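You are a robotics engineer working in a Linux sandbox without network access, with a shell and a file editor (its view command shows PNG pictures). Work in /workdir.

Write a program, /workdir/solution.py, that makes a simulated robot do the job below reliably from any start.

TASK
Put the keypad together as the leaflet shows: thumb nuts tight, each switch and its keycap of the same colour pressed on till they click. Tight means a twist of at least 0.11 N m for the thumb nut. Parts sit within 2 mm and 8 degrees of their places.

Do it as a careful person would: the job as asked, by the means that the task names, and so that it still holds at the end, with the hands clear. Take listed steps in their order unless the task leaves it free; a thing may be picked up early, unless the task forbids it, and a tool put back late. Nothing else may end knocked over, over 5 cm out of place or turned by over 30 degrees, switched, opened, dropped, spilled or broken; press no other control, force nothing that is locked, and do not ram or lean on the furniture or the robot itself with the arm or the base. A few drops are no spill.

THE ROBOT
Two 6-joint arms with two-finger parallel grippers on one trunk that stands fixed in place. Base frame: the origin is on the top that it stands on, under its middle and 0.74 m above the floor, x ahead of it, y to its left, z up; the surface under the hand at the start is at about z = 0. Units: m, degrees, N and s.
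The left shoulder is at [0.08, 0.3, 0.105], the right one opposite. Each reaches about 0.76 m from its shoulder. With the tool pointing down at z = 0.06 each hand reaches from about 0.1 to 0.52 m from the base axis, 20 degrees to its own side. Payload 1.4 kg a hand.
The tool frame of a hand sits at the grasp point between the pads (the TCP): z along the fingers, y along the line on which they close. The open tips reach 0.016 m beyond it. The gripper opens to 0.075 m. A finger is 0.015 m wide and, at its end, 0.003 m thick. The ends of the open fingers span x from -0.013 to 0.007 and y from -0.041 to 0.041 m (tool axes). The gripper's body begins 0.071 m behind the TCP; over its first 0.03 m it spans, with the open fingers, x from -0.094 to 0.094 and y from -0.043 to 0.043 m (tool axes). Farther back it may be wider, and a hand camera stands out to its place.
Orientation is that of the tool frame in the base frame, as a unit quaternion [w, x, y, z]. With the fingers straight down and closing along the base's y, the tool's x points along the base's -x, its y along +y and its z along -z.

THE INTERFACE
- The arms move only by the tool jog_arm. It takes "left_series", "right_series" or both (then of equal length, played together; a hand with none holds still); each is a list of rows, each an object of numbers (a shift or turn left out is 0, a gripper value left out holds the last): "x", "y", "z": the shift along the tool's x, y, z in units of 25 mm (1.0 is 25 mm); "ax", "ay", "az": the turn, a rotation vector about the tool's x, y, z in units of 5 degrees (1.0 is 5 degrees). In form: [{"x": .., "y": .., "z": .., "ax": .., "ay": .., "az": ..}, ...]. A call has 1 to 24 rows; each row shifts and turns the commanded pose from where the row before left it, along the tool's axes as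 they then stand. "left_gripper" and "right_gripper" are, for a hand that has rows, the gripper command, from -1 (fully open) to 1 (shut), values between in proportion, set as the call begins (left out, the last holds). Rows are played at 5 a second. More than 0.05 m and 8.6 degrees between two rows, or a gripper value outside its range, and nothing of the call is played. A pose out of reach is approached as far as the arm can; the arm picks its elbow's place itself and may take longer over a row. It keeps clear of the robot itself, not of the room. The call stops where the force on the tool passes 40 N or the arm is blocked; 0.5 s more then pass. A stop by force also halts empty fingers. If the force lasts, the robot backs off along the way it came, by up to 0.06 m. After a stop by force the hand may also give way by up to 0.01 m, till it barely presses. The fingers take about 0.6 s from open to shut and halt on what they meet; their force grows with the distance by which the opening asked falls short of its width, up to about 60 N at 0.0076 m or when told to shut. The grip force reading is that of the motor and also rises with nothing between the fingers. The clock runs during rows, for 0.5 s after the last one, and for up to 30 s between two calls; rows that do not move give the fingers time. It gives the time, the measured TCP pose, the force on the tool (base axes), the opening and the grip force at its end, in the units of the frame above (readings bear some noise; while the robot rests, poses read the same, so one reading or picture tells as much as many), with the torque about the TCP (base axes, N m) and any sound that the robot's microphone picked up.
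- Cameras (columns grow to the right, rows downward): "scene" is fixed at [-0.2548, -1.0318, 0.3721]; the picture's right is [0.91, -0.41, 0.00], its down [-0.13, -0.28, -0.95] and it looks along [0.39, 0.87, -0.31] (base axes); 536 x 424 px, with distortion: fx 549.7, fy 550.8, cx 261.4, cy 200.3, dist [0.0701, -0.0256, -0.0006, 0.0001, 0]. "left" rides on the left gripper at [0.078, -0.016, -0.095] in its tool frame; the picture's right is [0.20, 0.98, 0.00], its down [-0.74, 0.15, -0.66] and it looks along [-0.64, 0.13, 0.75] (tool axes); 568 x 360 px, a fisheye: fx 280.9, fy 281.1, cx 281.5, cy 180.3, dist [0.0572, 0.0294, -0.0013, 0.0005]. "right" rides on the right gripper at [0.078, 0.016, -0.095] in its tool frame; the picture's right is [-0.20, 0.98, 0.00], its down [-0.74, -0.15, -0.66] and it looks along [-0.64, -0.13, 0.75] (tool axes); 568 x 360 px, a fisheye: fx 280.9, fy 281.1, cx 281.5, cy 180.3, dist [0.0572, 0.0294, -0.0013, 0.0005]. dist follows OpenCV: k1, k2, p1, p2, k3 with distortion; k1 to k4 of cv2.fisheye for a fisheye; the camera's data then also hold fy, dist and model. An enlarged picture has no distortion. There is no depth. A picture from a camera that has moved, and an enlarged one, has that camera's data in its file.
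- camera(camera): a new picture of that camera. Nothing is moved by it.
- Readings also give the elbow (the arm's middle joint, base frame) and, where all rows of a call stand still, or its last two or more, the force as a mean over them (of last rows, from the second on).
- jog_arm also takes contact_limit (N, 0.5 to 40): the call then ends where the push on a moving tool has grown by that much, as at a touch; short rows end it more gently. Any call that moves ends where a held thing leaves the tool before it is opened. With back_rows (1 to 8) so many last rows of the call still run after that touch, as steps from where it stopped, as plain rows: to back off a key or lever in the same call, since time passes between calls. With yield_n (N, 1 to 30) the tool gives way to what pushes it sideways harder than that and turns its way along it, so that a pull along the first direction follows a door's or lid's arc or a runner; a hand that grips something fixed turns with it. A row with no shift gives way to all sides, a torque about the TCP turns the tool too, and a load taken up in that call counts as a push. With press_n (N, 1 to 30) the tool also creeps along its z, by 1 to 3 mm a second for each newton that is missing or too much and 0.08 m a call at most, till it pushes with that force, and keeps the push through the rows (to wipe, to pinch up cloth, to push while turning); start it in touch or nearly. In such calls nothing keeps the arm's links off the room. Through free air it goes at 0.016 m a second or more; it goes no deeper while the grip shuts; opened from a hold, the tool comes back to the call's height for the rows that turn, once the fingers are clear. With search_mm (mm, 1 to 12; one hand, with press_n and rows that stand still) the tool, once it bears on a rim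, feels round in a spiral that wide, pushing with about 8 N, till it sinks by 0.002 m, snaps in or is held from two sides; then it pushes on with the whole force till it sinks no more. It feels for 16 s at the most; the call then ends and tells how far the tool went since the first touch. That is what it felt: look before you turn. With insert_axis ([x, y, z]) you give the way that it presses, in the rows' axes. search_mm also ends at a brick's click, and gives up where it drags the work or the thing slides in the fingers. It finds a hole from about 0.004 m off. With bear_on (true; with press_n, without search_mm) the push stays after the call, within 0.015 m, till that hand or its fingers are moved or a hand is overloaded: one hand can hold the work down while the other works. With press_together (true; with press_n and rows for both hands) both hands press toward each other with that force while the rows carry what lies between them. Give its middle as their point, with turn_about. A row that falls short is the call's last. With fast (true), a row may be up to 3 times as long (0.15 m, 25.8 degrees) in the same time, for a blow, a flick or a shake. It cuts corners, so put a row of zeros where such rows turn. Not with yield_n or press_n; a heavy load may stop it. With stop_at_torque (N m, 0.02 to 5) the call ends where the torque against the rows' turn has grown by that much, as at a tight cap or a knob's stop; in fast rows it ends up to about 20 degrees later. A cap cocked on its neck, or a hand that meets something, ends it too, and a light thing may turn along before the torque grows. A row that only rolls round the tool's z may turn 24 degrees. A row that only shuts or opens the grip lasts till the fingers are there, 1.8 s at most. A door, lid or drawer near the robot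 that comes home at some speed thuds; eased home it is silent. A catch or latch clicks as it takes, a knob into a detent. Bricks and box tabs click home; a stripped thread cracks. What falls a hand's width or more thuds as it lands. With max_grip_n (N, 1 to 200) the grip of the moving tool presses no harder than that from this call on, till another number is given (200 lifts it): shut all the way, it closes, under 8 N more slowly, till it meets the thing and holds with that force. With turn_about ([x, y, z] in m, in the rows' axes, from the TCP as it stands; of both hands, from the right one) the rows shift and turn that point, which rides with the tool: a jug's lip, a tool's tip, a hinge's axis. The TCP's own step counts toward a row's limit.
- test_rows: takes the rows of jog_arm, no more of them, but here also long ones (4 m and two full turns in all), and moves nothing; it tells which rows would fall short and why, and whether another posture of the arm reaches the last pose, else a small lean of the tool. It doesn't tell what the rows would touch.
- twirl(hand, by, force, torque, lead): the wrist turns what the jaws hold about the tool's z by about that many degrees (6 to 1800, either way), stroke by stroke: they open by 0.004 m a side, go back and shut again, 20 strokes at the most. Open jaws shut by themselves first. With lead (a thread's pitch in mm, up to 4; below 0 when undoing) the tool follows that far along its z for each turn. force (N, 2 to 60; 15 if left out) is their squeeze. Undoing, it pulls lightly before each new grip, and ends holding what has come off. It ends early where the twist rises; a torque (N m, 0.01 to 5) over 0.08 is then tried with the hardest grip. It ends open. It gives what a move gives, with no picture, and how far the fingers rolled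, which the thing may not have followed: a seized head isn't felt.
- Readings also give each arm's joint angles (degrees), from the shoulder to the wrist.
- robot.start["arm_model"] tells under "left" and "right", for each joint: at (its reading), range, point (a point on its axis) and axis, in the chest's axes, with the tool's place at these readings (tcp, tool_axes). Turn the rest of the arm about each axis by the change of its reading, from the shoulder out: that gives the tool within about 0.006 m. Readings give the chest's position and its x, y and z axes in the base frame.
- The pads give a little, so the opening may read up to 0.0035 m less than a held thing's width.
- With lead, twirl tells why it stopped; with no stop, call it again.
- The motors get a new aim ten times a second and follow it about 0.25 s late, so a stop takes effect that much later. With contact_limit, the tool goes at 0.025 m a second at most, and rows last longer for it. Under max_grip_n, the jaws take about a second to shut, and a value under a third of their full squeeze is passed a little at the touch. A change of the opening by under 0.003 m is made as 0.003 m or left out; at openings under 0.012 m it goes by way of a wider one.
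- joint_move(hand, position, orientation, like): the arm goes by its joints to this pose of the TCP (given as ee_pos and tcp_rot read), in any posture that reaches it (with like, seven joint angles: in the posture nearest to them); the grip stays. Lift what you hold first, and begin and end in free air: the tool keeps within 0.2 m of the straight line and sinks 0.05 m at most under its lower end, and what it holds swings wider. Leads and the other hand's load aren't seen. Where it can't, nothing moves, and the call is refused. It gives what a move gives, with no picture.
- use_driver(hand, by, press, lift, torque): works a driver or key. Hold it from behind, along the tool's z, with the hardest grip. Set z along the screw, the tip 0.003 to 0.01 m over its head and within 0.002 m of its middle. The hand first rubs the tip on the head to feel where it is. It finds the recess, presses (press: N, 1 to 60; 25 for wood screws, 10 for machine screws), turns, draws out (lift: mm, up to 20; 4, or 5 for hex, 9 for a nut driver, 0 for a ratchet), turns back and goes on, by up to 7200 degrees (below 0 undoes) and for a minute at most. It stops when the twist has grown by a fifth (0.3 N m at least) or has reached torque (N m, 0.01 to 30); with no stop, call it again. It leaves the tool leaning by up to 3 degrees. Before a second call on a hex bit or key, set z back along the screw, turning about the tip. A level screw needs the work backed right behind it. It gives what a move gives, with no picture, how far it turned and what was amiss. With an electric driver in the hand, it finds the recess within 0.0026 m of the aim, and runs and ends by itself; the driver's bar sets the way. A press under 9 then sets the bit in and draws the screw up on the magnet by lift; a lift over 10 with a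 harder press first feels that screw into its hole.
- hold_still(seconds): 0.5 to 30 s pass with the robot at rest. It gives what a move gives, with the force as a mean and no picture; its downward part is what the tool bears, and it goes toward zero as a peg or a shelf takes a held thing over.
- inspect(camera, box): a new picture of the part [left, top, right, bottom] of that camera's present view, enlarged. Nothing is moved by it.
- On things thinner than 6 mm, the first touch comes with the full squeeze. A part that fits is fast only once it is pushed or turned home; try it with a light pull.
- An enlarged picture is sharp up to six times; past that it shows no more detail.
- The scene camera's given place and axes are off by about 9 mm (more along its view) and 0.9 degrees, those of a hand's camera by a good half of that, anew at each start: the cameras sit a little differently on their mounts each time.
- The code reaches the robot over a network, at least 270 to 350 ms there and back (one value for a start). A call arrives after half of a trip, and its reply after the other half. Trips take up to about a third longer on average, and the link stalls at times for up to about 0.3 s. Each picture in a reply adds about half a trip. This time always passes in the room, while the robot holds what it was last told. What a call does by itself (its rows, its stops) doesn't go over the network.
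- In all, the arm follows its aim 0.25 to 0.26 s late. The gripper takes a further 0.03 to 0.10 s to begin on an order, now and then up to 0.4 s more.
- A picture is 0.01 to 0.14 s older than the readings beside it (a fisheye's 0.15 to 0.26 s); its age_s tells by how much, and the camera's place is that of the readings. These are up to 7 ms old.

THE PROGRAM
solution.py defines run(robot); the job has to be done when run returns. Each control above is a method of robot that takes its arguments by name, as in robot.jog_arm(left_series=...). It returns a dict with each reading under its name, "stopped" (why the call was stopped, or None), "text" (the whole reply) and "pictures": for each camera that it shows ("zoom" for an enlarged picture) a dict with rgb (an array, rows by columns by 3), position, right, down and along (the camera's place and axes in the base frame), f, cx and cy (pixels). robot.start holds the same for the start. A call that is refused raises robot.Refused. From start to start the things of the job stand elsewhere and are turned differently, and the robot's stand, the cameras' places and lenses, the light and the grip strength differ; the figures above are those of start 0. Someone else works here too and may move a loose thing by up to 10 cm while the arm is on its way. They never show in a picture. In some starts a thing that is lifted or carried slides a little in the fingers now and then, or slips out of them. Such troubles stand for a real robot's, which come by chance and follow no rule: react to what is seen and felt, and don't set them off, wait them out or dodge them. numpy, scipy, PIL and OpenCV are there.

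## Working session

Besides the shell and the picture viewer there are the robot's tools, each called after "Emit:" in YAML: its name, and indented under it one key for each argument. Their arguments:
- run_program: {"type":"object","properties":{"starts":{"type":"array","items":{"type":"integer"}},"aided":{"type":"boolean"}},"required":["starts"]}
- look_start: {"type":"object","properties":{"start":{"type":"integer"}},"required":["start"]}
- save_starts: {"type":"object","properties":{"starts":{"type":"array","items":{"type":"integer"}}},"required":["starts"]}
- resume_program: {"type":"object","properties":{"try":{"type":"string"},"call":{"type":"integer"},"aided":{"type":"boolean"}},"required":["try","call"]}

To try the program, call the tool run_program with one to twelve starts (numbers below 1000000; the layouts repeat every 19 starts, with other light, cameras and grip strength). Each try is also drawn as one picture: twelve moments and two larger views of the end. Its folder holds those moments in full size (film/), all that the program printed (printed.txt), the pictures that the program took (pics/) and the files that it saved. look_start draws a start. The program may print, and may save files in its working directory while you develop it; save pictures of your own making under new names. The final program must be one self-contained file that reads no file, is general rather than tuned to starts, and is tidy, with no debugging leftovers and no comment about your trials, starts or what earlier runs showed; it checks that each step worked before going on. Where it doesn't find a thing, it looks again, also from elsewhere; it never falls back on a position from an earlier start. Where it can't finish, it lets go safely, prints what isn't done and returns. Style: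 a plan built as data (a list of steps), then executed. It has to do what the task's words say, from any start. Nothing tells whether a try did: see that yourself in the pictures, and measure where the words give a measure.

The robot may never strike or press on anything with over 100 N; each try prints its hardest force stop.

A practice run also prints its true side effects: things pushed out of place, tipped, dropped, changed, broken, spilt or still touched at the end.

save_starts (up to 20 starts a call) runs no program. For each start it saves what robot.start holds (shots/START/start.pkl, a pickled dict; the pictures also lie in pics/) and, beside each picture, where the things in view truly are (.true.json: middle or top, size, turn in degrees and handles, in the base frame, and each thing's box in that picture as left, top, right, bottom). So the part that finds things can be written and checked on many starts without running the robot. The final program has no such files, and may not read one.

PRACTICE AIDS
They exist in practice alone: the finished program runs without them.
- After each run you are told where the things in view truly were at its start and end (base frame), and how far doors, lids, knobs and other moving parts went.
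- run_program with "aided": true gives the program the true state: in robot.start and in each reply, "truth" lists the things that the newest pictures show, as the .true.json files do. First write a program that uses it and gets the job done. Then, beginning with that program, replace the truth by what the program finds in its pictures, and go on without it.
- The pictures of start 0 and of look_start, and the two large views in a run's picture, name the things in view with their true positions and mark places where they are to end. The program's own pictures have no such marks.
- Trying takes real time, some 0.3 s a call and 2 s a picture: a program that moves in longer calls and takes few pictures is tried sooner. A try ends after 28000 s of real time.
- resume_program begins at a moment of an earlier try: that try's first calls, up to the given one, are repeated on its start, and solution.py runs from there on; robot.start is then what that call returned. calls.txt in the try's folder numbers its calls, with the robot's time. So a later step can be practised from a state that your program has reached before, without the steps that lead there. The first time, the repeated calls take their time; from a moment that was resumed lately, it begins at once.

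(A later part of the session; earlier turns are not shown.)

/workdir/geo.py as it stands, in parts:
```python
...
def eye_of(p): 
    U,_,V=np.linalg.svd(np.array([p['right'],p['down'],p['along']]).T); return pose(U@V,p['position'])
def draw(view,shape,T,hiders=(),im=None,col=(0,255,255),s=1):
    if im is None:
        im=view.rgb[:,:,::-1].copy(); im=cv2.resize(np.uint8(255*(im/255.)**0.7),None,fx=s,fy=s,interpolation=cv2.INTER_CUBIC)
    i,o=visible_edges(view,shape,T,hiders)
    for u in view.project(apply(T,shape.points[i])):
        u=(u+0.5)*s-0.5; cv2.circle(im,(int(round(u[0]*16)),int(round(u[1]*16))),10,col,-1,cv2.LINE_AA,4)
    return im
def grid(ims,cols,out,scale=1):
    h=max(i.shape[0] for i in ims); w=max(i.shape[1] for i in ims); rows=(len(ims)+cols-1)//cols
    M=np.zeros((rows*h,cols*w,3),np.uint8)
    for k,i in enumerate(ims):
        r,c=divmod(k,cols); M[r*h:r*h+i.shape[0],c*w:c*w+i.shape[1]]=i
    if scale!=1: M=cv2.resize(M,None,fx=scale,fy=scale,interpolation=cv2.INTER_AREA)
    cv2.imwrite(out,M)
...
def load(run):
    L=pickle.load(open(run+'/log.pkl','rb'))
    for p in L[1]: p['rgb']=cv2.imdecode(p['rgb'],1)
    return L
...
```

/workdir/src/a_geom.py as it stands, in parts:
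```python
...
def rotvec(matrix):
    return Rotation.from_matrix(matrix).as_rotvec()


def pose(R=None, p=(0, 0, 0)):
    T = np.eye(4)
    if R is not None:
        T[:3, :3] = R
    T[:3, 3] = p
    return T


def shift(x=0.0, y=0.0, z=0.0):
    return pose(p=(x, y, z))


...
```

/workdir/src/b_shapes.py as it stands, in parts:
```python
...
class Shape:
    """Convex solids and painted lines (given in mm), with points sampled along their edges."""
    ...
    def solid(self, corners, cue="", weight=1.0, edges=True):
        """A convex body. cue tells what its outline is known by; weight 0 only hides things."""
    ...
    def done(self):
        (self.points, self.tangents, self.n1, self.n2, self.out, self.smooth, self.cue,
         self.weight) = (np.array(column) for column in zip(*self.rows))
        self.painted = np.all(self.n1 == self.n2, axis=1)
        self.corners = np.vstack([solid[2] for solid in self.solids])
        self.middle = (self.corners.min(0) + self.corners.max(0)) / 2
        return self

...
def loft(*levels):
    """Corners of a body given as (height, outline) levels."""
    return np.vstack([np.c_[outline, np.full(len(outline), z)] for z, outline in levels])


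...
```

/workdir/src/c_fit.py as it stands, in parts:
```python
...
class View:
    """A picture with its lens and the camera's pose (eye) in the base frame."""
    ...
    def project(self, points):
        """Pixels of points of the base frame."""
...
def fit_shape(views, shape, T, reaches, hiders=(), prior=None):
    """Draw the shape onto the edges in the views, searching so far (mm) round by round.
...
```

```bash
cd /workdir; cat kin.py dev.py t2.py
```

```text
import numpy as np, pickle
from scipy.spatial.transform import Rotation as Rot
def rv(v): return Rot.from_rotvec(v).as_matrix()
class Chain:
    def __init__(s, m, chest):
        use=[i for i,a in enumerate(m['axis']) if np.linalg.norm(a)>0.5]
        s.use=use
        s.at=np.radians(np.array(m['at'])[use]); s.rng=np.radians(np.array(m['range'])[use])
        s.pt=np.array(m['point'])[use]+chest; s.ax=np.array(m['axis'])[use]; s.ax/=np.linalg.norm(s.ax,axis=1)[:,None]
        s.tcp=np.array(m['tcp'])+chest
        U,_,V=np.linalg.svd(np.array(m['tool_axes']).T); s.R=U@V
    def fk(s,q,jac=False):
        R=np.eye(3); t=np.zeros(3); A=[];P=[]
        for i in range(6):
            a=R@s.ax[i]; p=R@s.pt[i]+t; A.append(a);P.append(p)
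            D=rv(a*(q[i]-s.at[i])); R=D@R; t=D@(t-p)+p
        p=R@s.tcp+t; Rt=R@s.R
        if not jac: return p,Rt
        A=np.array(A);P=np.array(P)
        return p,Rt,np.vstack([np.cross(A,p-P).T,A.T]),P
    def ik(s,p,R,q0,n=60):
        q=np.array(q0,float)
        for _ in range(n):
            pp,RR,J,_=s.fk(q,True)
            e=np.r_[p-pp,0.3*Rot.from_matrix(R@RR.T).as_rotvec()]
            if np.abs(e).max()<1e-6: return q,True
            J[3:]*=0.3
            d=np.linalg.solve(J.T@J+1e-5*np.eye(6),J.T@e); d*=min(1,0.4/np.abs(d).max())
            q=np.clip(q+d,s.rng[:,0],s.rng[:,1])
        return q,False
if __name__=='__main__':
    d=pickle.load(open('shots/0/start.pkl','rb'))
    c=Chain(d['arm_model']['left'],np.array(d['chest position']))
    print(c.fk(np.radians([0,0,0,0,90,0]),True)[3].round(4), c.fk(np.radians([0,0,0,0,90,0])))
    print(c.fk(np.radians([0,0,90,90,90,0]),True)[3].round(4), c.fk(np.radians([0,0,90,90,90,0])))
    D=np.diag([-1,1,-1.])
    for tilt in (-20,-10,0,10,20,30,45,60):
        R=rv([0,-np.radians(tilt),0])@D
        print('tilt',tilt,R[:,2].round(2))
        for z in (0.015,0.04,0.07,0.1,0.13,0.16,0.2,0.25):
            ok=[]; q=c.at
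            for r in np.arange(0.04,0.75,0.01):
                q1,g=c.ik(np.array([0.06+r,0.3,z]),R,c.at,25)
                if g: ok.append(r)
            print('  z',z,(round(min(ok),2),round(max(ok),2)) if ok else None,end='')
        print()
import numpy as np, cv2, pickle, sys
sys.path.insert(0,'/workdir')
from kin import Chain, rv, Rot
DOWN=np.diag([-1,1,-1.])
def Rz(d): return rv([0,0,np.radians(d)])
def Ry(d): return rv([0,np.radians(d),0])
def q2R(q): return Rot.from_quat(list(q[1:])+[q[0]]).as_matrix()
def R2q(R):
    q=Rot.from_matrix(R).as_quat(); return [float(q[3])]+[float(x) for x in q[:3]]
def project(pic,P):
    P=np.atleast_2d(P)-pic['position']
    x,y,z=P@pic['right'],P@pic['down'],P@pic['along']
    if pic.get('model')=='fisheye':
        r=np.hypot(x,y)+1e-12; th=np.arctan2(r,z); k=pic['dist']
        d=th*(1+k[0]*th**2+k[1]*th**4+k[2]*th**6+k[3]*th**8)/r
        return np.c_[pic['f']*x*d+pic['cx'],pic['fy']*y*d+pic['cy']]
    return np.c_[pic['f']*x/z+pic['cx'],pic.get('fy',pic['f'])*y/z+pic['cy']]
class Bot:
    def __init__(s,robot):
        s.r=robot; s.last=robot.start; s.log=[]; s.pics=[]
        s.cmd={h:s.pose(h) for h in ('left','right')}
        s.base={h:dict(robot.start['pictures'][h]) for h in ('left','right')} if 'pictures' in robot.start and 'left' in robot.start['pictures'] else None
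        s.mount={}
        for h in ('left','right'):
            p,R=s.pose(h); b=s.base[h]
            s.mount[h]=(R.T@(b['position']-p),R.T@np.array([b['right'],b['down'],b['along']]).T)
    def pose(s,h): return np.array(s.last[h+'_ee_pos']),q2R(s.last[h+'_tcp_rot'])
    def do(s,name,**k):
        r=getattr(s.r,name)(**k)
        if 'left_ee_pos' in r: s.last=r
        s.log.append((name,k,{a:b for a,b in r.items() if a!='pictures'}))
        return r
    def jm(s,h,p,R):
        r=s.do('joint_move',hand=h,position=[float(x) for x in p],orientation=R2q(R)); s.cmd[h]=(np.array(p,float),R); return r
    def to(s,h,p,R=None,step=0.03,still=0,**k):
        p0,R0=s.cmd[h]; p=np.array(p,float); R=R0 if R is None else R
        w=Rot.from_matrix(R0.T@R).as_rotvec()
        n=int(max(1,np.ceil(np.linalg.norm(p-p0)/step),np.ceil(np.degrees(np.linalg.norm(w))/8)))
        rows=[]
        for i in range(n):
            d=(R0@rv(w*i/n)).T@(p-p0)/n/0.025; a=np.degrees(w)/n/5
            rows.append(dict(x=d[0],y=d[1],z=d[2],ax=a[0],ay=a[1],az=a[2]))
        rows+=[{'z':0}]*still
        for i in range(0,len(rows),24):
            r=s.do('jog_arm',**{h+'_series':[{a:float(b) for a,b in x.items()} for x in rows[i:i+24]]},**k)
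        s.cmd[h]=(p,R)
        if r['stopped']: print('STOPPED',r['stopped'])
        return r
    def grip(s,h,w,**k):
        return s.do('jog_arm',**{h+'_series':[{'z':0}],h+'_gripper':float(np.clip(1-2*w/0.075,-1,1))},**k)
    def cam(s,h):
        p,R=s.pose(h); c=dict(s.base[h]); t,M=s.mount[h]; A=R@M
        c.update(position=p+R@t,right=A[:,0],down=A[:,1],along=A[:,2]); return c
    def zoom(s,h,P,half,tag=''):
        u=project(s.cam(h),P)[0]
        u=np.clip(u,[half,half],[568-half,360-half])
        r=s.do('inspect',camera=h,box=[int(u[0]-half),int(u[1]-half),int(u[0]+half),int(u[1]+half)])
        pic=r['pictures']['zoom']; pic.update(tag=tag,hand=h,tcp=s.pose(h),q=s.last[h+'_joint angles'],width=s.last[h+'_grip_width'],truth=r.get('truth')); s.pics.append(pic); return pic
    def full(s,h,tag=''):
        r=s.do('camera',camera=h)
        pic=r['pictures'][h]; pic.update(tag=tag,hand=h,truth=r.get('truth'))
        if h!='scene': pic.update(tcp=s.pose(h),q=s.last[h+'_joint angles'],width=s.last[h+'_grip_width'])
        s.pics.append(pic); return pic
    def save(s):
        pickle.dump((s.log,s.pics),open('log.pkl','wb'))
    def show(s,h,msg=''):
        r=s.last
        print(msg,r['t'],r[h+'_ee_pos'],r[h+'_tcp_rot'],r[h+'_joint angles'],'F',r[h+'_ft_force'],'w',r[h+'_grip_width'],r[h+'_gripper_force'],r['stopped'],{k:v for k,v in r.items() if not k.startswith(('left_','right_','chest','left joints','right joints')) and k not in('text','t','stopped','pictures','truth')})
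def views(b,h,name,P,yaws,half,z=0.05,tilts=(0,),hz=0.08):
    P=np.array(P); sg=1 if h=='left' else -1
    az=np.degrees(np.arctan2(P[1]-0.3*sg,P[0]-0.06))
    for y in yaws:
      for t in tilts:
        R=Rz(az+y)@Ry(-t)@DOWN
        c=np.array([0.078,-0.016*sg,-0.095]); d=np.array([0.005,0,0.016])-c; d/=np.linalg.norm(d)
        dw=R@d; cw=R@c
        k=(z+cw[2]-P[2])/-dw[2]
        p=P-k*dw-cw
        b.to(h,[*b.cmd[h][0][:2],hz]); b.to(h,[p[0],p[1],hz],R); b.to(h,p,R)
        pic=b.zoom(h,P,half,name); pic['P']=P
from geo import *
import inspect as I, sys
def sphere(n):
    k=np.arange(n)+0.5; z=1-2*k/n; a=k*np.pi*(3-5**0.5); r=np.sqrt(1-z*z); return np.c_[r*np.cos(a),r*np.sin(a),z]
RS=np.array([swing(Z,u)@rot(Z*s*DEG) for u in sphere(300) for s in range(0,90,10)])
def rough(v,shape,mask,up=True):
    c=max(cv2.findContours(mask.astype(np.uint8),cv2.RETR_EXTERNAL,cv2.CHAIN_APPROX_SIMPLE)[0],key=cv2.contourArea)
    rays=v.rays(cv2.convexHull(c)[:,0].astype(float)); ax=unit(rays.mean(0)); e1=unit(np.cross(ax,X)); e2=np.cross(ax,e1)
    a=np.arange(32)*2*np.pi/32; D=np.outer(np.cos(a),e1)+np.outer(np.sin(a),e2)
    h=((rays/(rays@ax)[:,None])@D.T).max(0)
    V=shape.hull('tint'); m=V.mean(0)
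    H=np.einsum('dk,hkj,vj->hdv',D,RS,V-m,optimize=True).max(2)
    B=np.c_[np.cos(a),np.sin(a)]; Pm=np.eye(32)-B@B.T/16
    Hp=H@Pm; s=(Hp@h)/(Hp**2).sum(1); res=np.sqrt(((Hp*s[:,None]-Pm@h)**2).mean(1))/s
    res=res+(0 if not up else (RS[:,2,2]<0.95)*1.0)
    out=[]
    for i in np.argsort(res):
        if any(angle(RS[i][:,2],T[:3,2])<20 for T in out) and not up: continue
        t=B.T@(h-s[i]*H[i])/16
        out.append(pose(RS[i],v.eye[:3,3]+(ax+t[0]*e1+t[1]*e2)/s[i]-RS[i]@m))
        if len(out)==8: break
    return out
def tint(v,hue):
    hsv=cv2.cvtColor(cv2.GaussianBlur(v.rgb,(0,0),1).astype(np.float32)/255,cv2.COLOR_RGB2HSV)
    return (np.abs(wrap(hsv[...,0]-hue))<22)&(hsv[...,1]>(0.62 if 20<hue<60 else 0.42))
data={'switch':[],'cap':[],'nut':[],'case':[]}
for run,hues in (('005_start13',dict(switch=278,cap=225,nut=38)),('007_start8',dict(switch=228,cap=47,nut=38))):
    for p in pickle.load(open(f'runs/{run}/log.pkl','rb'))[1]:
        if p['tag'] in hues:
            v=View(p,eye_of(p)); m=tint(v,hues[p['tag']]); v.cues['tint']=np.float32(m); data[p['tag']].append([v,m,run])
def calibrate(mk,items,fixed,steps=(0.3,0.15,0.08),reach=(0.5,0.25)):
    par={k:p.default for k,p in I.signature(mk).parameters.items()}
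    def ev(par):
        sh=mk(**par); fs=[fit_shape([v],sh,T,reach) for v,T in items]
        return np.mean([f.score for f in fs]),fs
    best,fs=ev(par)
    for st in steps:
        for k in par:
            if k in fixed: continue
            for sg in (1,-1):
                moved=False
                while True:
                    q=dict(par); q[k]=round(par[k]+sg*st,2)
                    try: s,f=ev(q)
                    except Exception: break
                    if s>best+5e-4: best,par,fs,moved=s,q,f,True
                    else: break
                if moved: break
        for it,f in zip(items,fs): it[1]=f.T
        best,fs=ev(par)
        print(mk.__name__,round(best,3),par,flush=True)
    return mk(**par),fs
if __name__=='__main__':
  ims=[]
  for kind,mk,fixed in (('switch',mk_switch,('fw',)),('cap',mk_cap,('w0',)),('nut',mk_nut,('d',))):
    if kind not in sys.argv: continue
    sh=mk(); items=[]
    for v,m,run in data[kind]:
        fs=[fit_shape([v],sh,T,(2,1,0.6,0.3)) for T in rough(v,sh,m,up=not(kind=='nut' and 'start8' in run))]
        f=max(fs,key=lambda f:f.score); items.append([v,f.T])
    sh,fs=calibrate(mk,items,fixed)
    for (v,T),f in zip(items,fs):
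        print(round(f.score,2),(f.T[:3,3]*1e3).round(1),f.T[:3,2].round(2))
        ims.append(crop(draw(v,sh,f.T),v.project(apply(f.T,sh.middle)),160))
  grid(ims,5,f'v/{sys.argv[1]}.png')
```

View /workdir/start0/pics/000_scene.png

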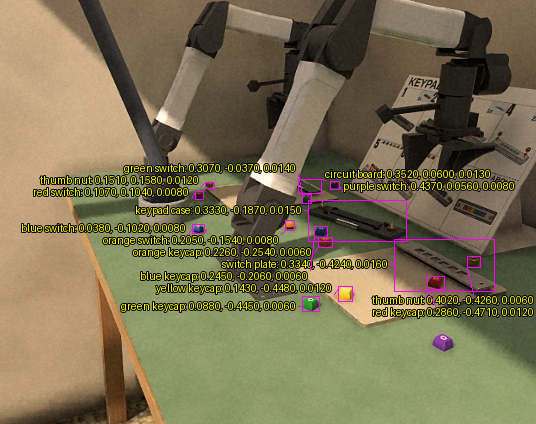

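```bash
cd /workdir; cat solution.py; python3 - <<'E'
import json,pickle
d=json.load(open('shots/13/pics/000_scene.true.json')) if False else None
import glob
print(glob.glob('shots/13/*'),glob.glob('shots/13/pics/*'))
f=sorted(glob.glob('shots/13/pics/*true.json'))
for x in f[1:2]:
    print(x); print(open(x).read()[:1500])
E
cat runs/008_start2/printed.txt | tail -5; ls runs/008_start2
```

```text
import sys; sys.path.insert(0,'/workdir')
from dev import *
def run(robot):
    b=Bot(robot); H=('left','right'); SG={'left':1,'right':-1}
    truth={}
    def note(r):
        for t in r.get('truth') or []:
            k=t['name']+(str(np.round(t['centre'][:2],1)) if t['name']=='thumb nut' else '')
            truth[k]=t
    note(robot.start)
    def cyl(h,az,r,z,roll):
        return np.array([0.06+r*np.cos(np.radians(az)),SG[h]*(0.3+r*np.sin(np.radians(az))),z]),Rz(SG[h]*(az+roll))@DOWN
    state={}
    for h in H:
        p,R=b.pose(h); az=np.degrees(np.arctan2(SG[h]*p[1]-0.3,p[0]-0.06))
        state[h]=np.array([az,np.hypot(p[0]-0.06,SG[h]*p[1]-0.3),p[2],SG[h]*np.degrees(np.arctan2(-R[1,0],-R[0,0]))-az])
    def go(goal):
        n=max(int(max(np.abs(np.array(goal[h])-state[h]).max()/5,3)) for h in goal); S={}
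        for h in goal:
            rows=[]; p0,R0=b.cmd[h]
            for i in range(1,n+1):
                p,R=cyl(h,*(state[h]+(np.array(goal[h])-state[h])*i/n))
                d=R0.T@(p-p0)/0.025; a=np.degrees(Rot.from_matrix(R0.T@R).as_rotvec())/5
                rows.append(dict(zip(('x','y','z','ax','ay','az'),map(float,[*d,*a])))); p0,R0=p,R
            b.cmd[h]=(p0,R0); state[h]=np.array(goal[h],float); S[h]=rows
        for i in range(0,n,24):
            r=b.do('jog_arm',**{h+'_series':S[h][i:i+24] for h in goal})
            if r['stopped'] or 'out of reach' in r['text']: print(r['text'])
    go({h:[state[h][0],0.27,0.15,0] for h in H})
    for w in (0.07,0.02):
        b.do('jog_arm',left_series=[{'z':0}],right_series=[{'z':0}],left_gripper=1-2*w/0.075,right_gripper=1-2*w/0.075)
        for h in H:
            p,R=b.pose(h)
            for y in ((-w/2,w/2) if w>0.03 else (0,)): b.zoom(h,p+R@[0,y,0.008],55,'fing')
    b.do('jog_arm',left_series=[{'z':0}],right_series=[{'z':0}],left_gripper=0.9,right_gripper=0.9)
    go({h:[state[h][0],0.27,0.15,-90] for h in H})
    azs=[-72,-37,-2,33,68,100]; cnt={}
    for i in range(6):
        go({'left':[azs[5-i],0.27,0.15,-90],'right':[azs[i],0.27,0.15,-90]})
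        for h in H:
            pic=b.full(h,'survey'); note(pic)
            for k,t in truth.items():
                u=project(pic,t['centre'])[0]; d=np.linalg.norm(np.array(t['centre'])-pic['position'])
                if not(15<u[0]<553 and 20<u[1]<330) or d>0.47: continue
                if u[1]>130 and abs(u[0]-284)<(u[1]-110)*0.8: continue
                if t['size'][0]>0.03:
                    if cnt.get((k,h),0)>=2: continue
                    z=b.zoom(h,t['centre'],int(t['size'][0]/d*150+30),t['name']); cnt[k,h]=cnt.get((k,h),0)+1
                else:
                    if cnt.get((k,h),0)>=1: continue
                    z=b.zoom(h,t['centre'],47,t['name']); cnt[k,h]=1
                z['thing']=t
    # close views
    go({h:[0,0.27,0.13,0] for h in H})
    rng=np.random.default_rng(int(abs(robot.start['left_ee_pos'][2])*1e4))
    for h in H:
        L=[t for t in truth.values() if t['size'][0]<0.03 and 0.17<np.hypot(t['centre'][0]-0.06,SG[h]*t['centre'][1]-0.3)<0.41 and SG[h]*t['centre'][1]>-0.02 and t['centre'][0]>0.14]
        L.sort(key=lambda t:-t['tilt']+rng.random())
        for t in L[:4]:
            P=np.array(t['centre']); az=np.degrees(np.arctan2(SG[h]*P[1]-0.3,P[0]-0.06)); r=np.hypot(P[0]-0.06,SG[h]*P[1]-0.3)
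            roll=rng.uniform(-80,80); R=Rz(SG[h]*(az+roll))@DOWN; p=P+R@[0.022,0,0]
            g=[np.degrees(np.arctan2(SG[h]*p[1]-0.3,p[0]-0.06)),np.hypot(p[0]-0.06,SG[h]*p[1]-0.3),0.085,roll]
            go({h:g}); g[2]=0.055; go({h:g})
            z=b.zoom(h,P,60,t['name']); z['thing']=t; z['close']=True
            g[2]=0.085; go({h:g})
        go({h:[20,0.27,0.13,0]})
    for p in b.pics: p['rgb']=cv2.imencode('.png',p['rgb'])[1]
    pickle.dump((b.log,b.pics,truth,{k:v for k,v in robot.start.items() if k!='pictures'},b.base),open('log.pkl','wb'))
    print(len(truth),'things',len(b.pics),'pictures')
['shots/13/start.pkl', 'shots/13/pics'] ['shots/13/pics/000_scene.png', 'shots/13/pics/000_left.json', 'shots/13/pics/000_left.png', 'shots/13/pics/000_scene.json', 'shots/13/pics/000_scene.true.json', 'shots/13/pics/000_right.true.json', 'shots/13/pics/000_right.png', 'shots/13/pics/000_left.true.json', 'shots/13/pics/000_right.json']
shots/13/pics/000_right.true.json
{"time_s": 0.0, "things": [{"name": "keypad case", "centre": [0.347, 0.037, 0.015], "size": [0.204, 0.054, 0.03], "yaw": -89.0, "tilt": 0, "foot_top_z": [0.0, 0.03], "box": [507, -71, 626, 54]}, {"name": "circuit board", "centre": [0.444, 0.273, 0.013], "size": [0.126, 0.034, 0.005], "yaw": -95.0, "tilt": 0, "foot_top_z": [0.011, 0.016]}, {"name": "switch plate", "centre": [0.45, -0.22, 0.016], "size": [0.194, 0.034, 0.004], "yaw": -90.0, "tilt": 0, "foot_top_z": [0.014, 0.018], "box": [259, 78, 480, 154]}, {"name": "thumb nut", "centre": [0.418, 0.372, 0.012], "size": [0.018, 0.018, 0.012], "yaw": 93.0, "tilt": 0, "foot_top_z": [0.006, 0.018]}, {"name": "thumb nut", "centre": [0.202, -0.237, 0.006], "size": [0.018, 0.018, 0.012], "yaw": 29.0, "tilt": 0, "foot_top_z": [0.0, 0.012]}, {"name": "red switch",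 "centre": [0.244, -0.011, 0.008], "size": [0.016, 0.016, 0.016], "yaw": -43.0, "tilt": 0, "foot_top_z": [0.0, 0.016]}, {"name": "orange switch", "centre": [0.408, 0.024, 0.008], "size": [0.016, 0.016, 0.016], "yaw": -18.0, "tilt": 0, "foot_top_z": [0.0, 0.016], "box": [572, 46, 596, 71]}, {"name": "yellow switch", "centre": [0.476, -0.028, 0.008], "size": [0.016, 0.016, 0.016], "yaw": 92.0, "tilt": 0, "foot_top_z": [0.0, 0.016], "box": [520, 107, 539, 125]}, {"name": "green switch", "centre": [0.489, 0.201, 0.008], "size": [0.016, 0.016, 0.016], "yaw": 20.0, "tilt": 76, "foot_top_z": [-0.001, 0.018], "box": [628, 106, 636, 121]}, {"name": "blue switch", "centre": [0.404, 0.1
17 things 51 pictures
calls.txt
film
film.png
log.pkl
pics
printed.txt
solution.py
```

```bash
cd /workdir; python3 - <<'E'
import pickle,json,glob,numpy as np
np.set_printoptions(precision=4,suppress=True,linewidth=200)
for s in (0,12):
  d=pickle.load(open(f'shots/{s}/start.pkl','rb'))
  for h in ('left','right'):
    m=d['arm_model'][h]
    if s==0 or h=='left':
      for k,v in m.items(): print(h,k,np.array(v).tolist() if not isinstance(v,str) else v)
  print(d['chest position'],d['chest axes'])
print(list(d.keys()))
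for s in range(19):
    T={}
    for f in glob.glob(f'shots/{s}/pics/*true.json'):
        for t in json.load(open(f))['things']: T[t['name']]=t
    c=T['keypad case']; y=np.radians(c['yaw']); u=np.array([np.cos(y),np.sin(y)]); p=np.array(c['centre'][:2])
    r=lambda q,sg: np.hypot(q[0]-0.06,q[1]-0.3*sg)
    print(s,p,c['yaw'],'L',np.round([r(p+u*k,1) for k in(-.086,-.048,0,.048,.086)],2),'R',np.round([r(p+u*k,-1) for k in(-.086,-.048,0,.048,.086)],2),'board',T['circuit board']['centre'][:2],T['circuit board']['yaw'],round(r(T['circuit board']['centre'],1),2),'plate',T['switch plate']['centre'][:2],round(r(T['switch plate']['centre'],-1),2))
E
```

```text
left at [0.33, 25.74, 0.0, 75.62, 79.85, 89.77, 0.32]
left range [[-148.0, 173.0], [-88.0, 118.0], [0.0, 0.0], [2.0, 175.0], [-88.0, 88.0], [2.0, 178.0], [-118.0, 118.0]]
left point [[0.06, 0.3, -0.0409], [0.08, 0.2999, 0.0], [0.08, 0.2999, 0.0], [0.1946, 0.2992, 0.2378], [0.4467, 0.2978, 0.2484], [0.4846, 0.2976, 0.1736], [0.4443, 0.2977, 0.1391]]
left axis [[0.0, 0.0, -1.0], [0.0057, 1.0, 0.0], [0.0, 0.0, 0.0], [0.0057, 1.0, 0.0], [0.0057, 1.0, 0.0], [0.9998, -0.0057, -0.0212], [0.0212, 0.0038, 0.9998]]
left slides [False, False, False, False, False, False, False]
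left tcp [0.3976, 0.2972, 0.0091]
left tool_axes [[-0.9998, 0.0001, 0.0212], [0.0, 1.0, -0.0038], [-0.0212, -0.0038, -0.9998]]
right at [0.35, 26.23, 0.0, 73.41, 81.98, 89.79, 0.33]
right range [[-148.0, 173.0], [-88.0, 118.0], [0.0, 0.0], [2.0, 175.0], [-88.0, 88.0], [2.0, 178.0], [-118.0, 118.0]]
right point [[0.06, -0.3, -0.0409], [0.08, -0.2999, 0.0], [0.08, -0.2999, 0.0], [0.1967, -0.2991, 0.2369], [0.4482, -0.2976, 0.255], [0.4856, -0.2974, 0.1799], [0.4452, -0.2975, 0.1458]]
right axis [[0.0, 0.0, 1.0], [-0.0062, 1.0, 0.0], [0.0, 0.0, 0.0], [-0.0062, 1.0, 0.0], [-0.0062, 1.0, 0.0], [-0.9996, -0.0062, 0.0282], [-0.0282, 0.0035, -0.9996]]
right slides [False, False, False, False, False, False, False]
right tcp [0.3975, -0.2971, 0.0161]
right tool_axes [[-0.9996, -0.0004, 0.0282], [-0.0003, 1.0, 0.0035], [-0.0282, 0.0035, -0.9996]]
[0.0, 0.0, 0.1051] [[1.0, 0.0, 0.0], [0.0, 1.0, 0.0], [0.0, 0.0, 1.0]]
left at [-62.25, 21.26, 0.0, 82.53, 75.82, 90.31, -62.01]
left range [[-148.0, 173.0], [-88.0, 118.0], [0.0, 0.0], [2.0, 175.0], [-88.0, 88.0], [2.0, 178.0], [-118.0, 118.0]]
left point [[0.06, 0.3, -0.0409], [0.0693, 0.3177, 0.0], [0.0693, 0.3177, 0.0], [0.1139, 0.4024, 0.2461], [0.2313, 0.6256, 0.246], [0.2499, 0.6611, 0.1722], [0.2315, 0.6264, 0.1367]]
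left axis [[0.0, 0.0, -1.0], [-0.885, 0.4656, 0.0], [0.0, 0.0, 0.0], [-0.885, 0.4656, 0.0], [-0.885, 0.4656, 0.0], [0.4656, 0.885, 0.0069], [0.0015, -0.0086, 1.0]]
left slides [False, False, False, False, False, False, False]
left tcp [0.1873, 0.6273, 0.0057]
left tool_axes [[-1.0, -0.0043, 0.0015], [-0.0043, 1.0, 0.0086], [-0.0015, 0.0086, -1.0]]
[-0.0, -0.0001, 0.105] [[1.0, 0.0, 0.0], [0.0, 1.0, 0.0], [0.0, 0.0, 1.0]]
['stopped', 'text', 't', 'left_ee_pos', 'left_tcp_rot', 'left_ft_force', 'left_torque', 'left_grip_width', 'left_gripper_force', 'left_joint angles', 'left_elbow', 'right_ee_pos', 'right_tcp_rot', 'right_ft_force', 'right_torque', 'right_grip_width', 'right_gripper_force', 'right_joint angles', 'right_elbow', 'chest position', 'chest axes', 'pictures', 'arm_model']
0 [ 0.333 -0.187] -72.0 L [0.47 0.51 0.56 0.61 0.64] R [0.31 0.3  0.3  0.3  0.3 ] board [0.352, 0.06] -90.0 0.38 plate [0.334, -0.424] 0.3
1 [ 0.253 -0.077] 178.0 L [0.47 0.45 0.42 0.4  0.39] R [0.36 0.33 0.29 0.27 0.25] board [0.477, 0.181] -89.0 0.43 plate [0.462, -0.333] 0.4
2 [0.3  0.07] -90.0 L [0.28 0.3  0.33 0.37 0.4 ] R [0.52 0.48 0.44 0.4  0.37] board [0.397, 0.344] -95.0 0.34 plate [0.347, -0.177] 0.31
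3 [0.224 0.152] 2.0 L [0.17 0.19 0.22 0.26 0.29] R [0.46 0.47 0.48 0.5  0.52] board [0.452, 0.31] -90.0 0.39 plate [0.368, -0.113] 0.36
4 [0.426 0.211] 78.0 L [0.39 0.38 0.38 0.38 0.38] R [0.55 0.58 0.63 0.67 0.71] board [0.472, 0.452] -87.0 0.44 plate [0.443, -0.019] 0.48
5 [0.356 0.216] -95.0 L [0.3  0.3  0.31 0.32 0.33] R [0.67 0.64 0.59 0.55 0.52] board [0.452, 0.46] -90.0 0.42 plate [0.45, -0.02] 0.48
6 [0.356 0.242] -92.0 L [0.3  0.3  0.3  0.31 0.33] R [0.7  0.66 0.62 0.58 0.54] board [0.461, 0.477] -87.0 0.44 plate [0.453, -0.06] 0.46
7 [ 0.36  -0.175] -85.0 L [0.49 0.52 0.56 0.6  0.64] R [0.36 0.34 0.32 0.31 0.31] board [0.43, 0.06] -86.0 0.44 plate [0.444, -0.431] 0.41
8 [ 0.395 -0.024] -17.0 L [0.39 0.42 0.47 0.51 0.54] R [0.39 0.41 0.43 0.46 0.49] board [0.462, 0.166] -85.0 0.42 plate [0.45, -0.32] 0.39
9 [ 0.372 -0.084] -10.0 L [0.43 0.46 0.49 0.53 0.56] R [0.32 0.35 0.38 0.41 0.44] board [0.447, 0.159] -84.0 0.41 plate [0.45, -0.32] 0.39
10 [0.308 0.071] -87.0 L [0.28 0.31 0.34 0.37 0.4 ] R [0.52 0.49 0.45 0.41 0.38] board [0.407, 0.321] -94.0 0.35 plate [0.413, -0.165] 0.38
11 [0.384 0.19 ] -179.0 L [0.42 0.39 0.34 0.3  0.26] R [0.64 0.62 0.59 0.56 0.54] board [0.431, 0.368] -88.0 0.38 plate [0.452, -0.144] 0.42
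12 [0.322 0.235] 178.0 L [0.35 0.32 0.27 0.22 0.19] R [0.64 0.62 0.6  0.58 0.57] board [0.425, 0.607] -82.0 0.48 plate [0.45, 0.08] 0.54
13 [0.347 0.037] -89.0 L [0.34 0.36 0.39 0.42 0.45] R [0.51 0.48 0.44 0.41 0.38] board [0.444, 0.273] -95.0 0.38 plate [0.45, -0.22] 0.4
14 [ 0.232 -0.227] -10.0 L [0.52 0.53 0.55 0.58 0.6 ] R [0.12 0.15 0.19 0.23 0.26] board [0.465, 0.052] -92.0 0.47 plate [0.459, -0.435] 0.42
15 [0.108 0.077] 100.0 L [0.31 0.28 0.23 0.18 0.14] R [0.3  0.33 0.38 0.43 0.46] board [0.402, 0.26] -90.0 0.34 plate [0.395, -0.203] 0.35
16 [0.289 0.072] 117.0 L [0.41 0.37 0.32 0.28 0.24] R [0.4  0.41 0.44 0.46 0.49] board [0.463, 0.312] -91.0 0.4 plate [0.463, -0.148] 0.43
17 [0.346 0.214] -93.0 L [0.29 0.29 0.3  0.31 0.33] R [0.67 0.63 0.59 0.55 0.51] board [0.393, 0.475] -80.0 0.38 plate [0.472, -0.037] 0.49
18 [ 0.34  -0.083] -90.0 L [0.41 0.44 0.47 0.51 0.55] R [0.41 0.39 0.35 0.33 0.31] board [0.449, 0.186] -84.0 0.41 plate [0.448, -0.323] 0.39
```

```bash
cd /workdir; cat > t3.py <<'E'
from geo import *
ims=[]
for s in (2,5,15):
    log,pics,truth,start,base=load(f'runs/008_start{s}')
    for p in pics:
        if p['tag']=='fing' and p['hand']=='left':
            im=np.uint8(255*(p['rgb'][:,:,::-1]/255.)**0.55); ims.append(im); print(s,p['width'],p['f'],p['cx'],p['cy'])
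grid(ims,3,'v/a.png',0.75)
cv2.imwrite('v/b.png',cv2.resize(np.uint8(255*(base['left']['rgb'][:,:,::-1]/255.)**0.55),None,fx=2,fy=2))
E
python3 t3.py
```

```text
2 0.07 1305.3 668.1 454.4
2 0.07 1341.1 -69.7 332.3
2 0.0205 1406.3 292.0 395.3
5 0.0699 1316.1 659.5 424.3
5 0.0699 1345.3 -69.9 301.0
5 0.0201 1411.0 281.0 364.1
15 0.07 1312.0 659.3 444.4
15 0.07 1338.2 -79.1 321.8
15 0.0203 1407.9 281.0 384.7
```

View /workdir/v/a.png

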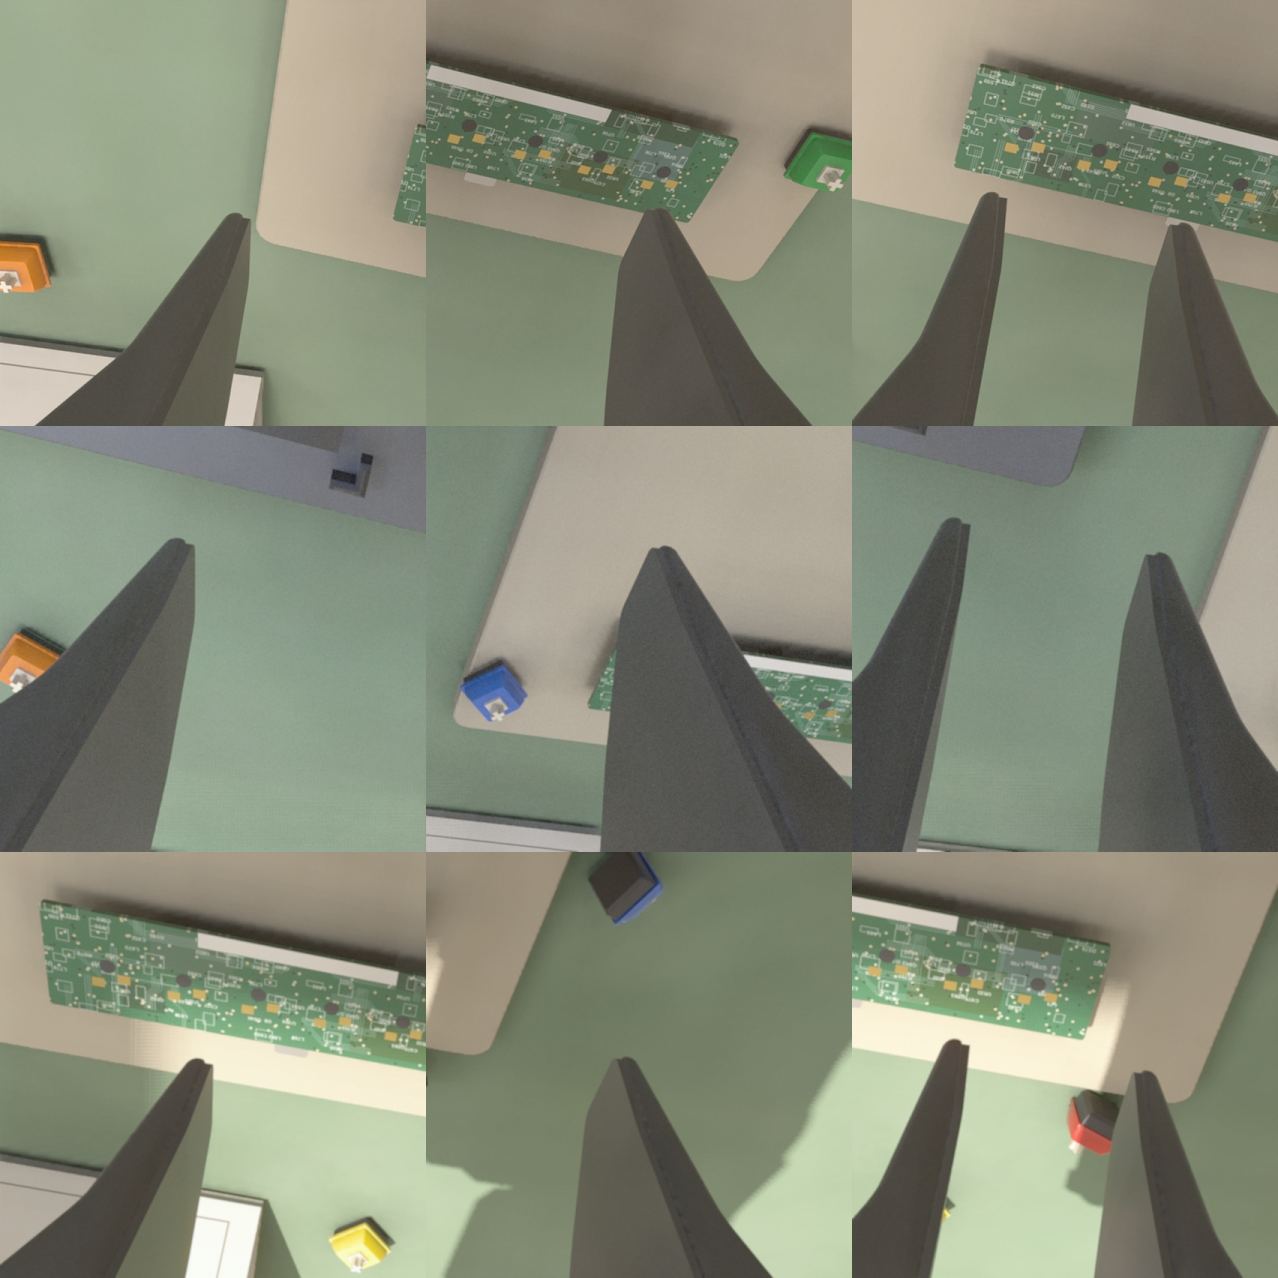

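View /workdir/v/b.png

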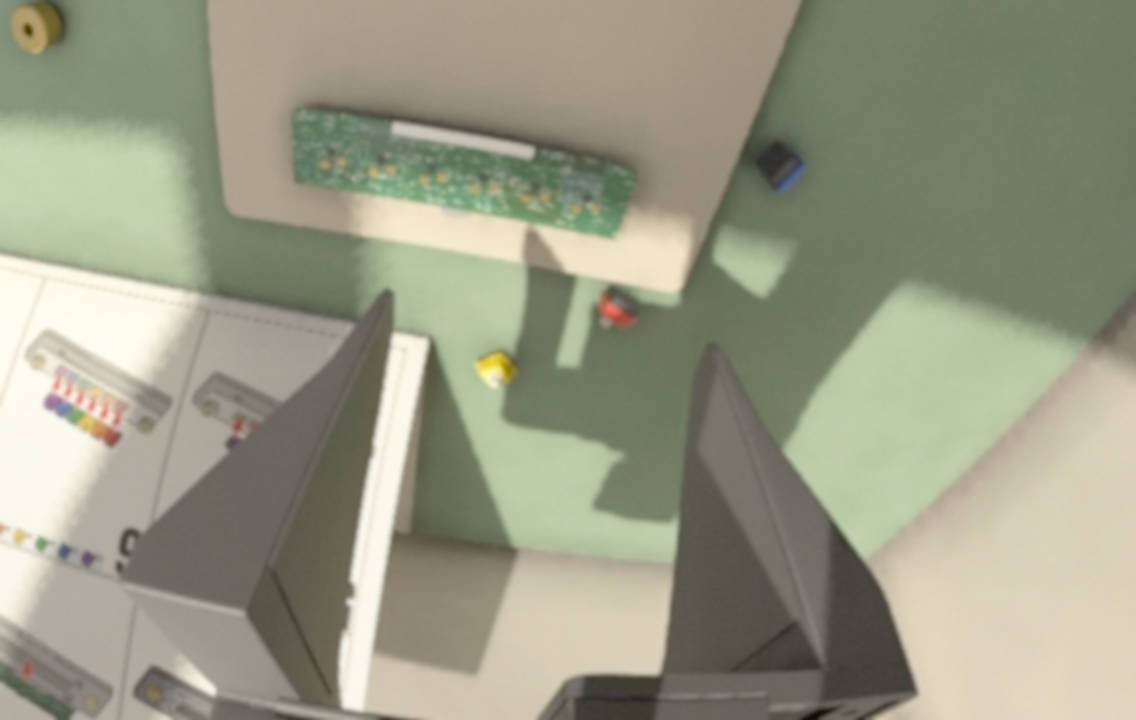

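```bash
cd /workdir; cat > t3.py <<'E'
from geo import *
ims=[]
for s in (2,4,5,12,15):
    log,pics,truth,start,base=load(f'runs/008_start{s}')
    row=[]
    for h in ('left','right'):
      F=[p for p in pics if p['tag']=='fing' and p['hand']==h]
      for p,sg in zip(F[:2],(-1,1)):
        T=pose(p['tcp'][1],p['tcp'][0]); v=View(p,inv(T)@eye_of(p))
        x,z=np.meshgrid(np.arange(-40,15,0.18),np.arange(-20,25,0.18))
        P=np.stack([x*MM,0*x+sg*p['width']/2,z*MM],-1)
        im=cv2.remap(np.uint8(255*(p['rgb'][:,:,::-1]/255.)**0.55),np.float32(v.project(P)),None,cv2.INTER_LINEAR)
        for gx in range(-40,15,10): cv2.line(im,(int((gx+40)/.18),0),(int((gx+40)/.18),500),(0,0,255) if gx==0 else (255,255,0),1)
        for gz in (-10,0,10,16): cv2.line(im,(0,int((gz+20)/.18)),(500,int((gz+20)/.18)),(0,0,255) if gz==0 else (255,255,0),1)
        ims.append(im)
grid(ims,4,'v/a.png',1)
E
python3 t3.py
```

```text
(no output)
```

View /workdir/v/a.png

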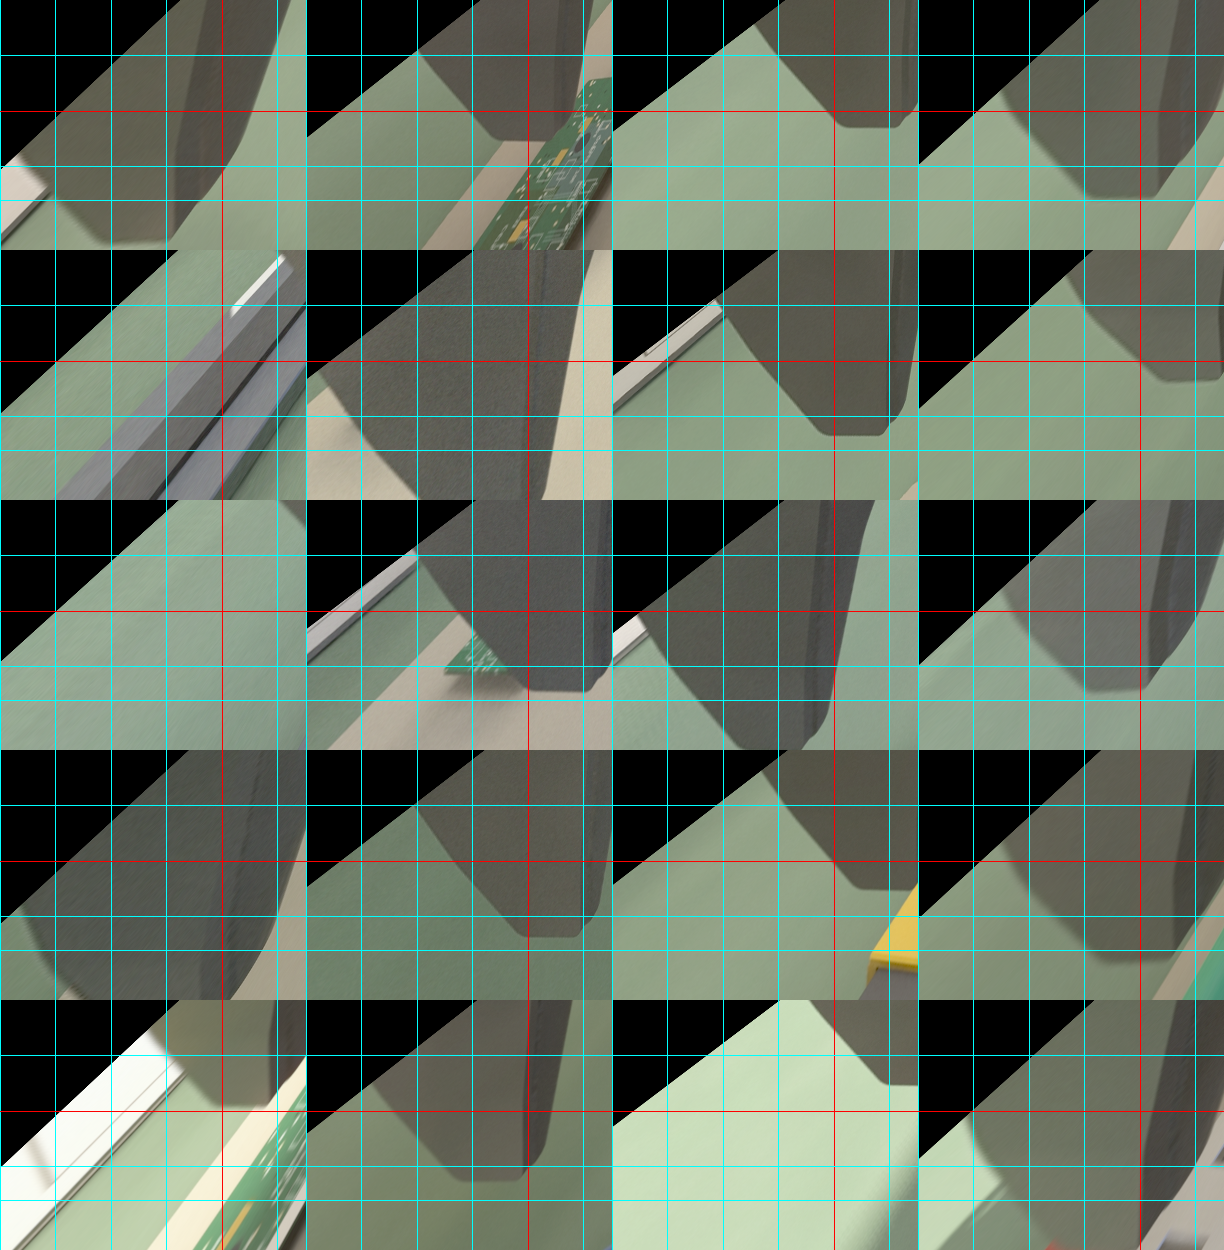

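```bash
cd /workdir; cat > t3.py <<'E'
from geo import *
import inspect as I
def mk_finger(xa=-5.5,xb=5,xc=-25,zc=-8,xd=-40,xe=5.5,xf=6,t0=2.5,zk=-8,t1=6,t2=20,zt=-40,ob=0.5,oa=0.5):
    # pad plane y=0, finger at y>0
    def xl(z): return np.interp(z,[zt,zc,16],[xd,xc,xa])
    def xr(z): return np.interp(z,[zt,0,16],[xf,xe,xb])
    def lev(z,t): return (z,np.array([[xl(z),0],[xr(z),0],[xr(z)-ob,t],[xl(z)+oa,t]]))
    return [loft(lev(16,t0),lev(zk,t1)),loft(lev(zk,t1),lev(zt,t2))]
def jaws(w,**k):
    s=Shape(1.0)
    for c in mk_finger(**k):
        for sg in (1,-1): s.solid((c+[0,w/2/MM,0])*[1,sg,1],'dark',edges=False)
    return s.done()
D=[]
for s in (2,4,5,12,15):
    log,pics,truth,start,base=load(f'runs/008_start{s}')
    for h in ('left','right'):
        F=[p for p in pics if p['tag']=='fing' and p['hand']==h]
        V=[View(p,inv(pose(p['tcp'][1],p['tcp'][0]))@eye_of(p)) for p in F]
        D.append([s,h,V,[p['width'] for p in F]])
PR=(np.eye(4),(0.006,)*3,(0.7,)*3)
if __name__=='__main__':
  sh=jaws(0.07); ims=[]
  for d in D:
    fs=[fit_shape(d[2][:2],sh,shift(0,y*MM,z*MM),(5,3,1.5,0.8,0.4),prior=PR) for y in (-4,0,4) for z in (-6,0,6)]
    f=max(fs,key=lambda f:f.score); d.append(f.T)
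  par={k:p.default for k,p in I.signature(mk_finger).parameters.items()}
  def ev(par):
    a=jaws(0.07,**par); b=jaws(0.0202,**par); out=[]; sc=[]
    for d in D:
        f=fit_shape(d[2][:2],a,d[4],(0.8,0.4),prior=PR); out.append(f.T)
        g=fit_shape(d[2][2:],b,f.T,(0.6,),prior=(f.T,(0.00005,)*3,(0.02,)*3))
        sc.append((f.score+g.score)/2)
    return np.mean(sc),out
  best,Ts=ev(par)
  for st in (2,1,1,0.5,0.25,0.12):
    for k in par:
        if k=='zt': continue
        for sg in (1,-1):
            moved=False
            while True:
                q=dict(par); q[k]=round(par[k]+sg*st,2)
                try: s,T=ev(q)
                except Exception as e: break
                if s>best+5e-4: best,par,Ts,moved=s,q,T,True
                else: break
            if moved: break
    for d,T in zip(D,Ts): d[4]=T
    best,Ts=ev(par); print(round(best,3),par,flush=True)
  for d in D: print(d[0],d[1],(d[4][:3,3]*1e3).round(1),(rotvec(d[4][:3,:3])/DEG).round(2))
  print(np.mean([d[4][:3,3] for d in D],0)*1e3)
  for d in D[:3]:
    for v,w in zip(d[2],d[3]): ims.append(draw(v,jaws(w,**par),d[4]))
  grid(ims,3,'v/a.png',0.75)
E
time python3 t3.py
```

```text
0.377 {'xa': -7.5, 'xb': 5, 'xc': -27, 'zc': -6, 'xd': -38, 'xe': 5.5, 'xf': 8, 't0': 2.5, 'zk': -8, 't1': 6, 't2': 24, 'zt': -40, 'ob': 0.5, 'oa': 0.5}
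0.379 {'xa': -7.5, 'xb': 5, 'xc': -27, 'zc': -7, 'xd': -38, 'xe': 5.5, 'xf': 8, 't0': 2.5, 'zk': -8, 't1': 6, 't2': 24, 'zt': -40, 'ob': 0.5, 'oa': 0.5}
0.379 {'xa': -7.5, 'xb': 5, 'xc': -27, 'zc': -7, 'xd': -38, 'xe': 5.5, 'xf': 8, 't0': 2.5, 'zk': -8, 't1': 6, 't2': 24, 'zt': -40, 'ob': 0.5, 'oa': 0.5}
0.392 {'xa': -7.5, 'xb': 4.5, 'xc': -27, 'zc': -7, 'xd': -38, 'xe': 5.5, 'xf': 8, 't0': 3.0, 'zk': -8, 't1': 6, 't2': 24, 'zt': -40, 'ob': 0.5, 'oa': 0.5}
0.395 {'xa': -7.5, 'xb': 4.0, 'xc': -27, 'zc': -7, 'xd': -38, 'xe': 5.5, 'xf': 8, 't0': 3.0, 'zk': -8, 't1': 6, 't2': 24, 'zt': -40, 'ob': 0.25, 'oa': 0.5}
0.399 {'xa': -7.5, 'xb': 4.0, 'xc': -26.88, 'zc': -7, 'xd': -38, 'xe': 5.5, 'xf': 8, 't0': 2.88, 'zk': -8, 't1': 6, 't2': 24, 'zt': -40, 'ob': 0.25, 'oa': 0.5}
2 left [-3.3  1.9 -6. ] [-0.69  0.94 -0.86]
2 right [ 5.3 -1.4 -9.8] [0.59 1.27 0.6 ]
4 left [ 3.3 -6.1  0.7] [-0.33  0.69 -0.14]
4 right [ 6.   1.2 -5.5] [-0.18  1.53  0.64]
5 left [ 9.6 -4.9 -4.9] [ 0.34  0.09 -0.68]
5 right [-8.2  1.5  6.4] [0.41 0.74 0.94]
12 left [1.7 2.  2.4] [-0.56  1.1  -0.6 ]
12 right [ 8.  -1.4 -7.7] [0.43 1.14 0.92]
15 left [-2.8 -2.  -7.4] [-0.28  1.39 -0.16]
15 right [ 10.5  -3.2 -13.8] [1.16 0.98 0.73]
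[ 3.01340184 -1.23035066 -4.55765484]
real	0m20.797s
user	0m20.606s
sys	0m0.332s
```

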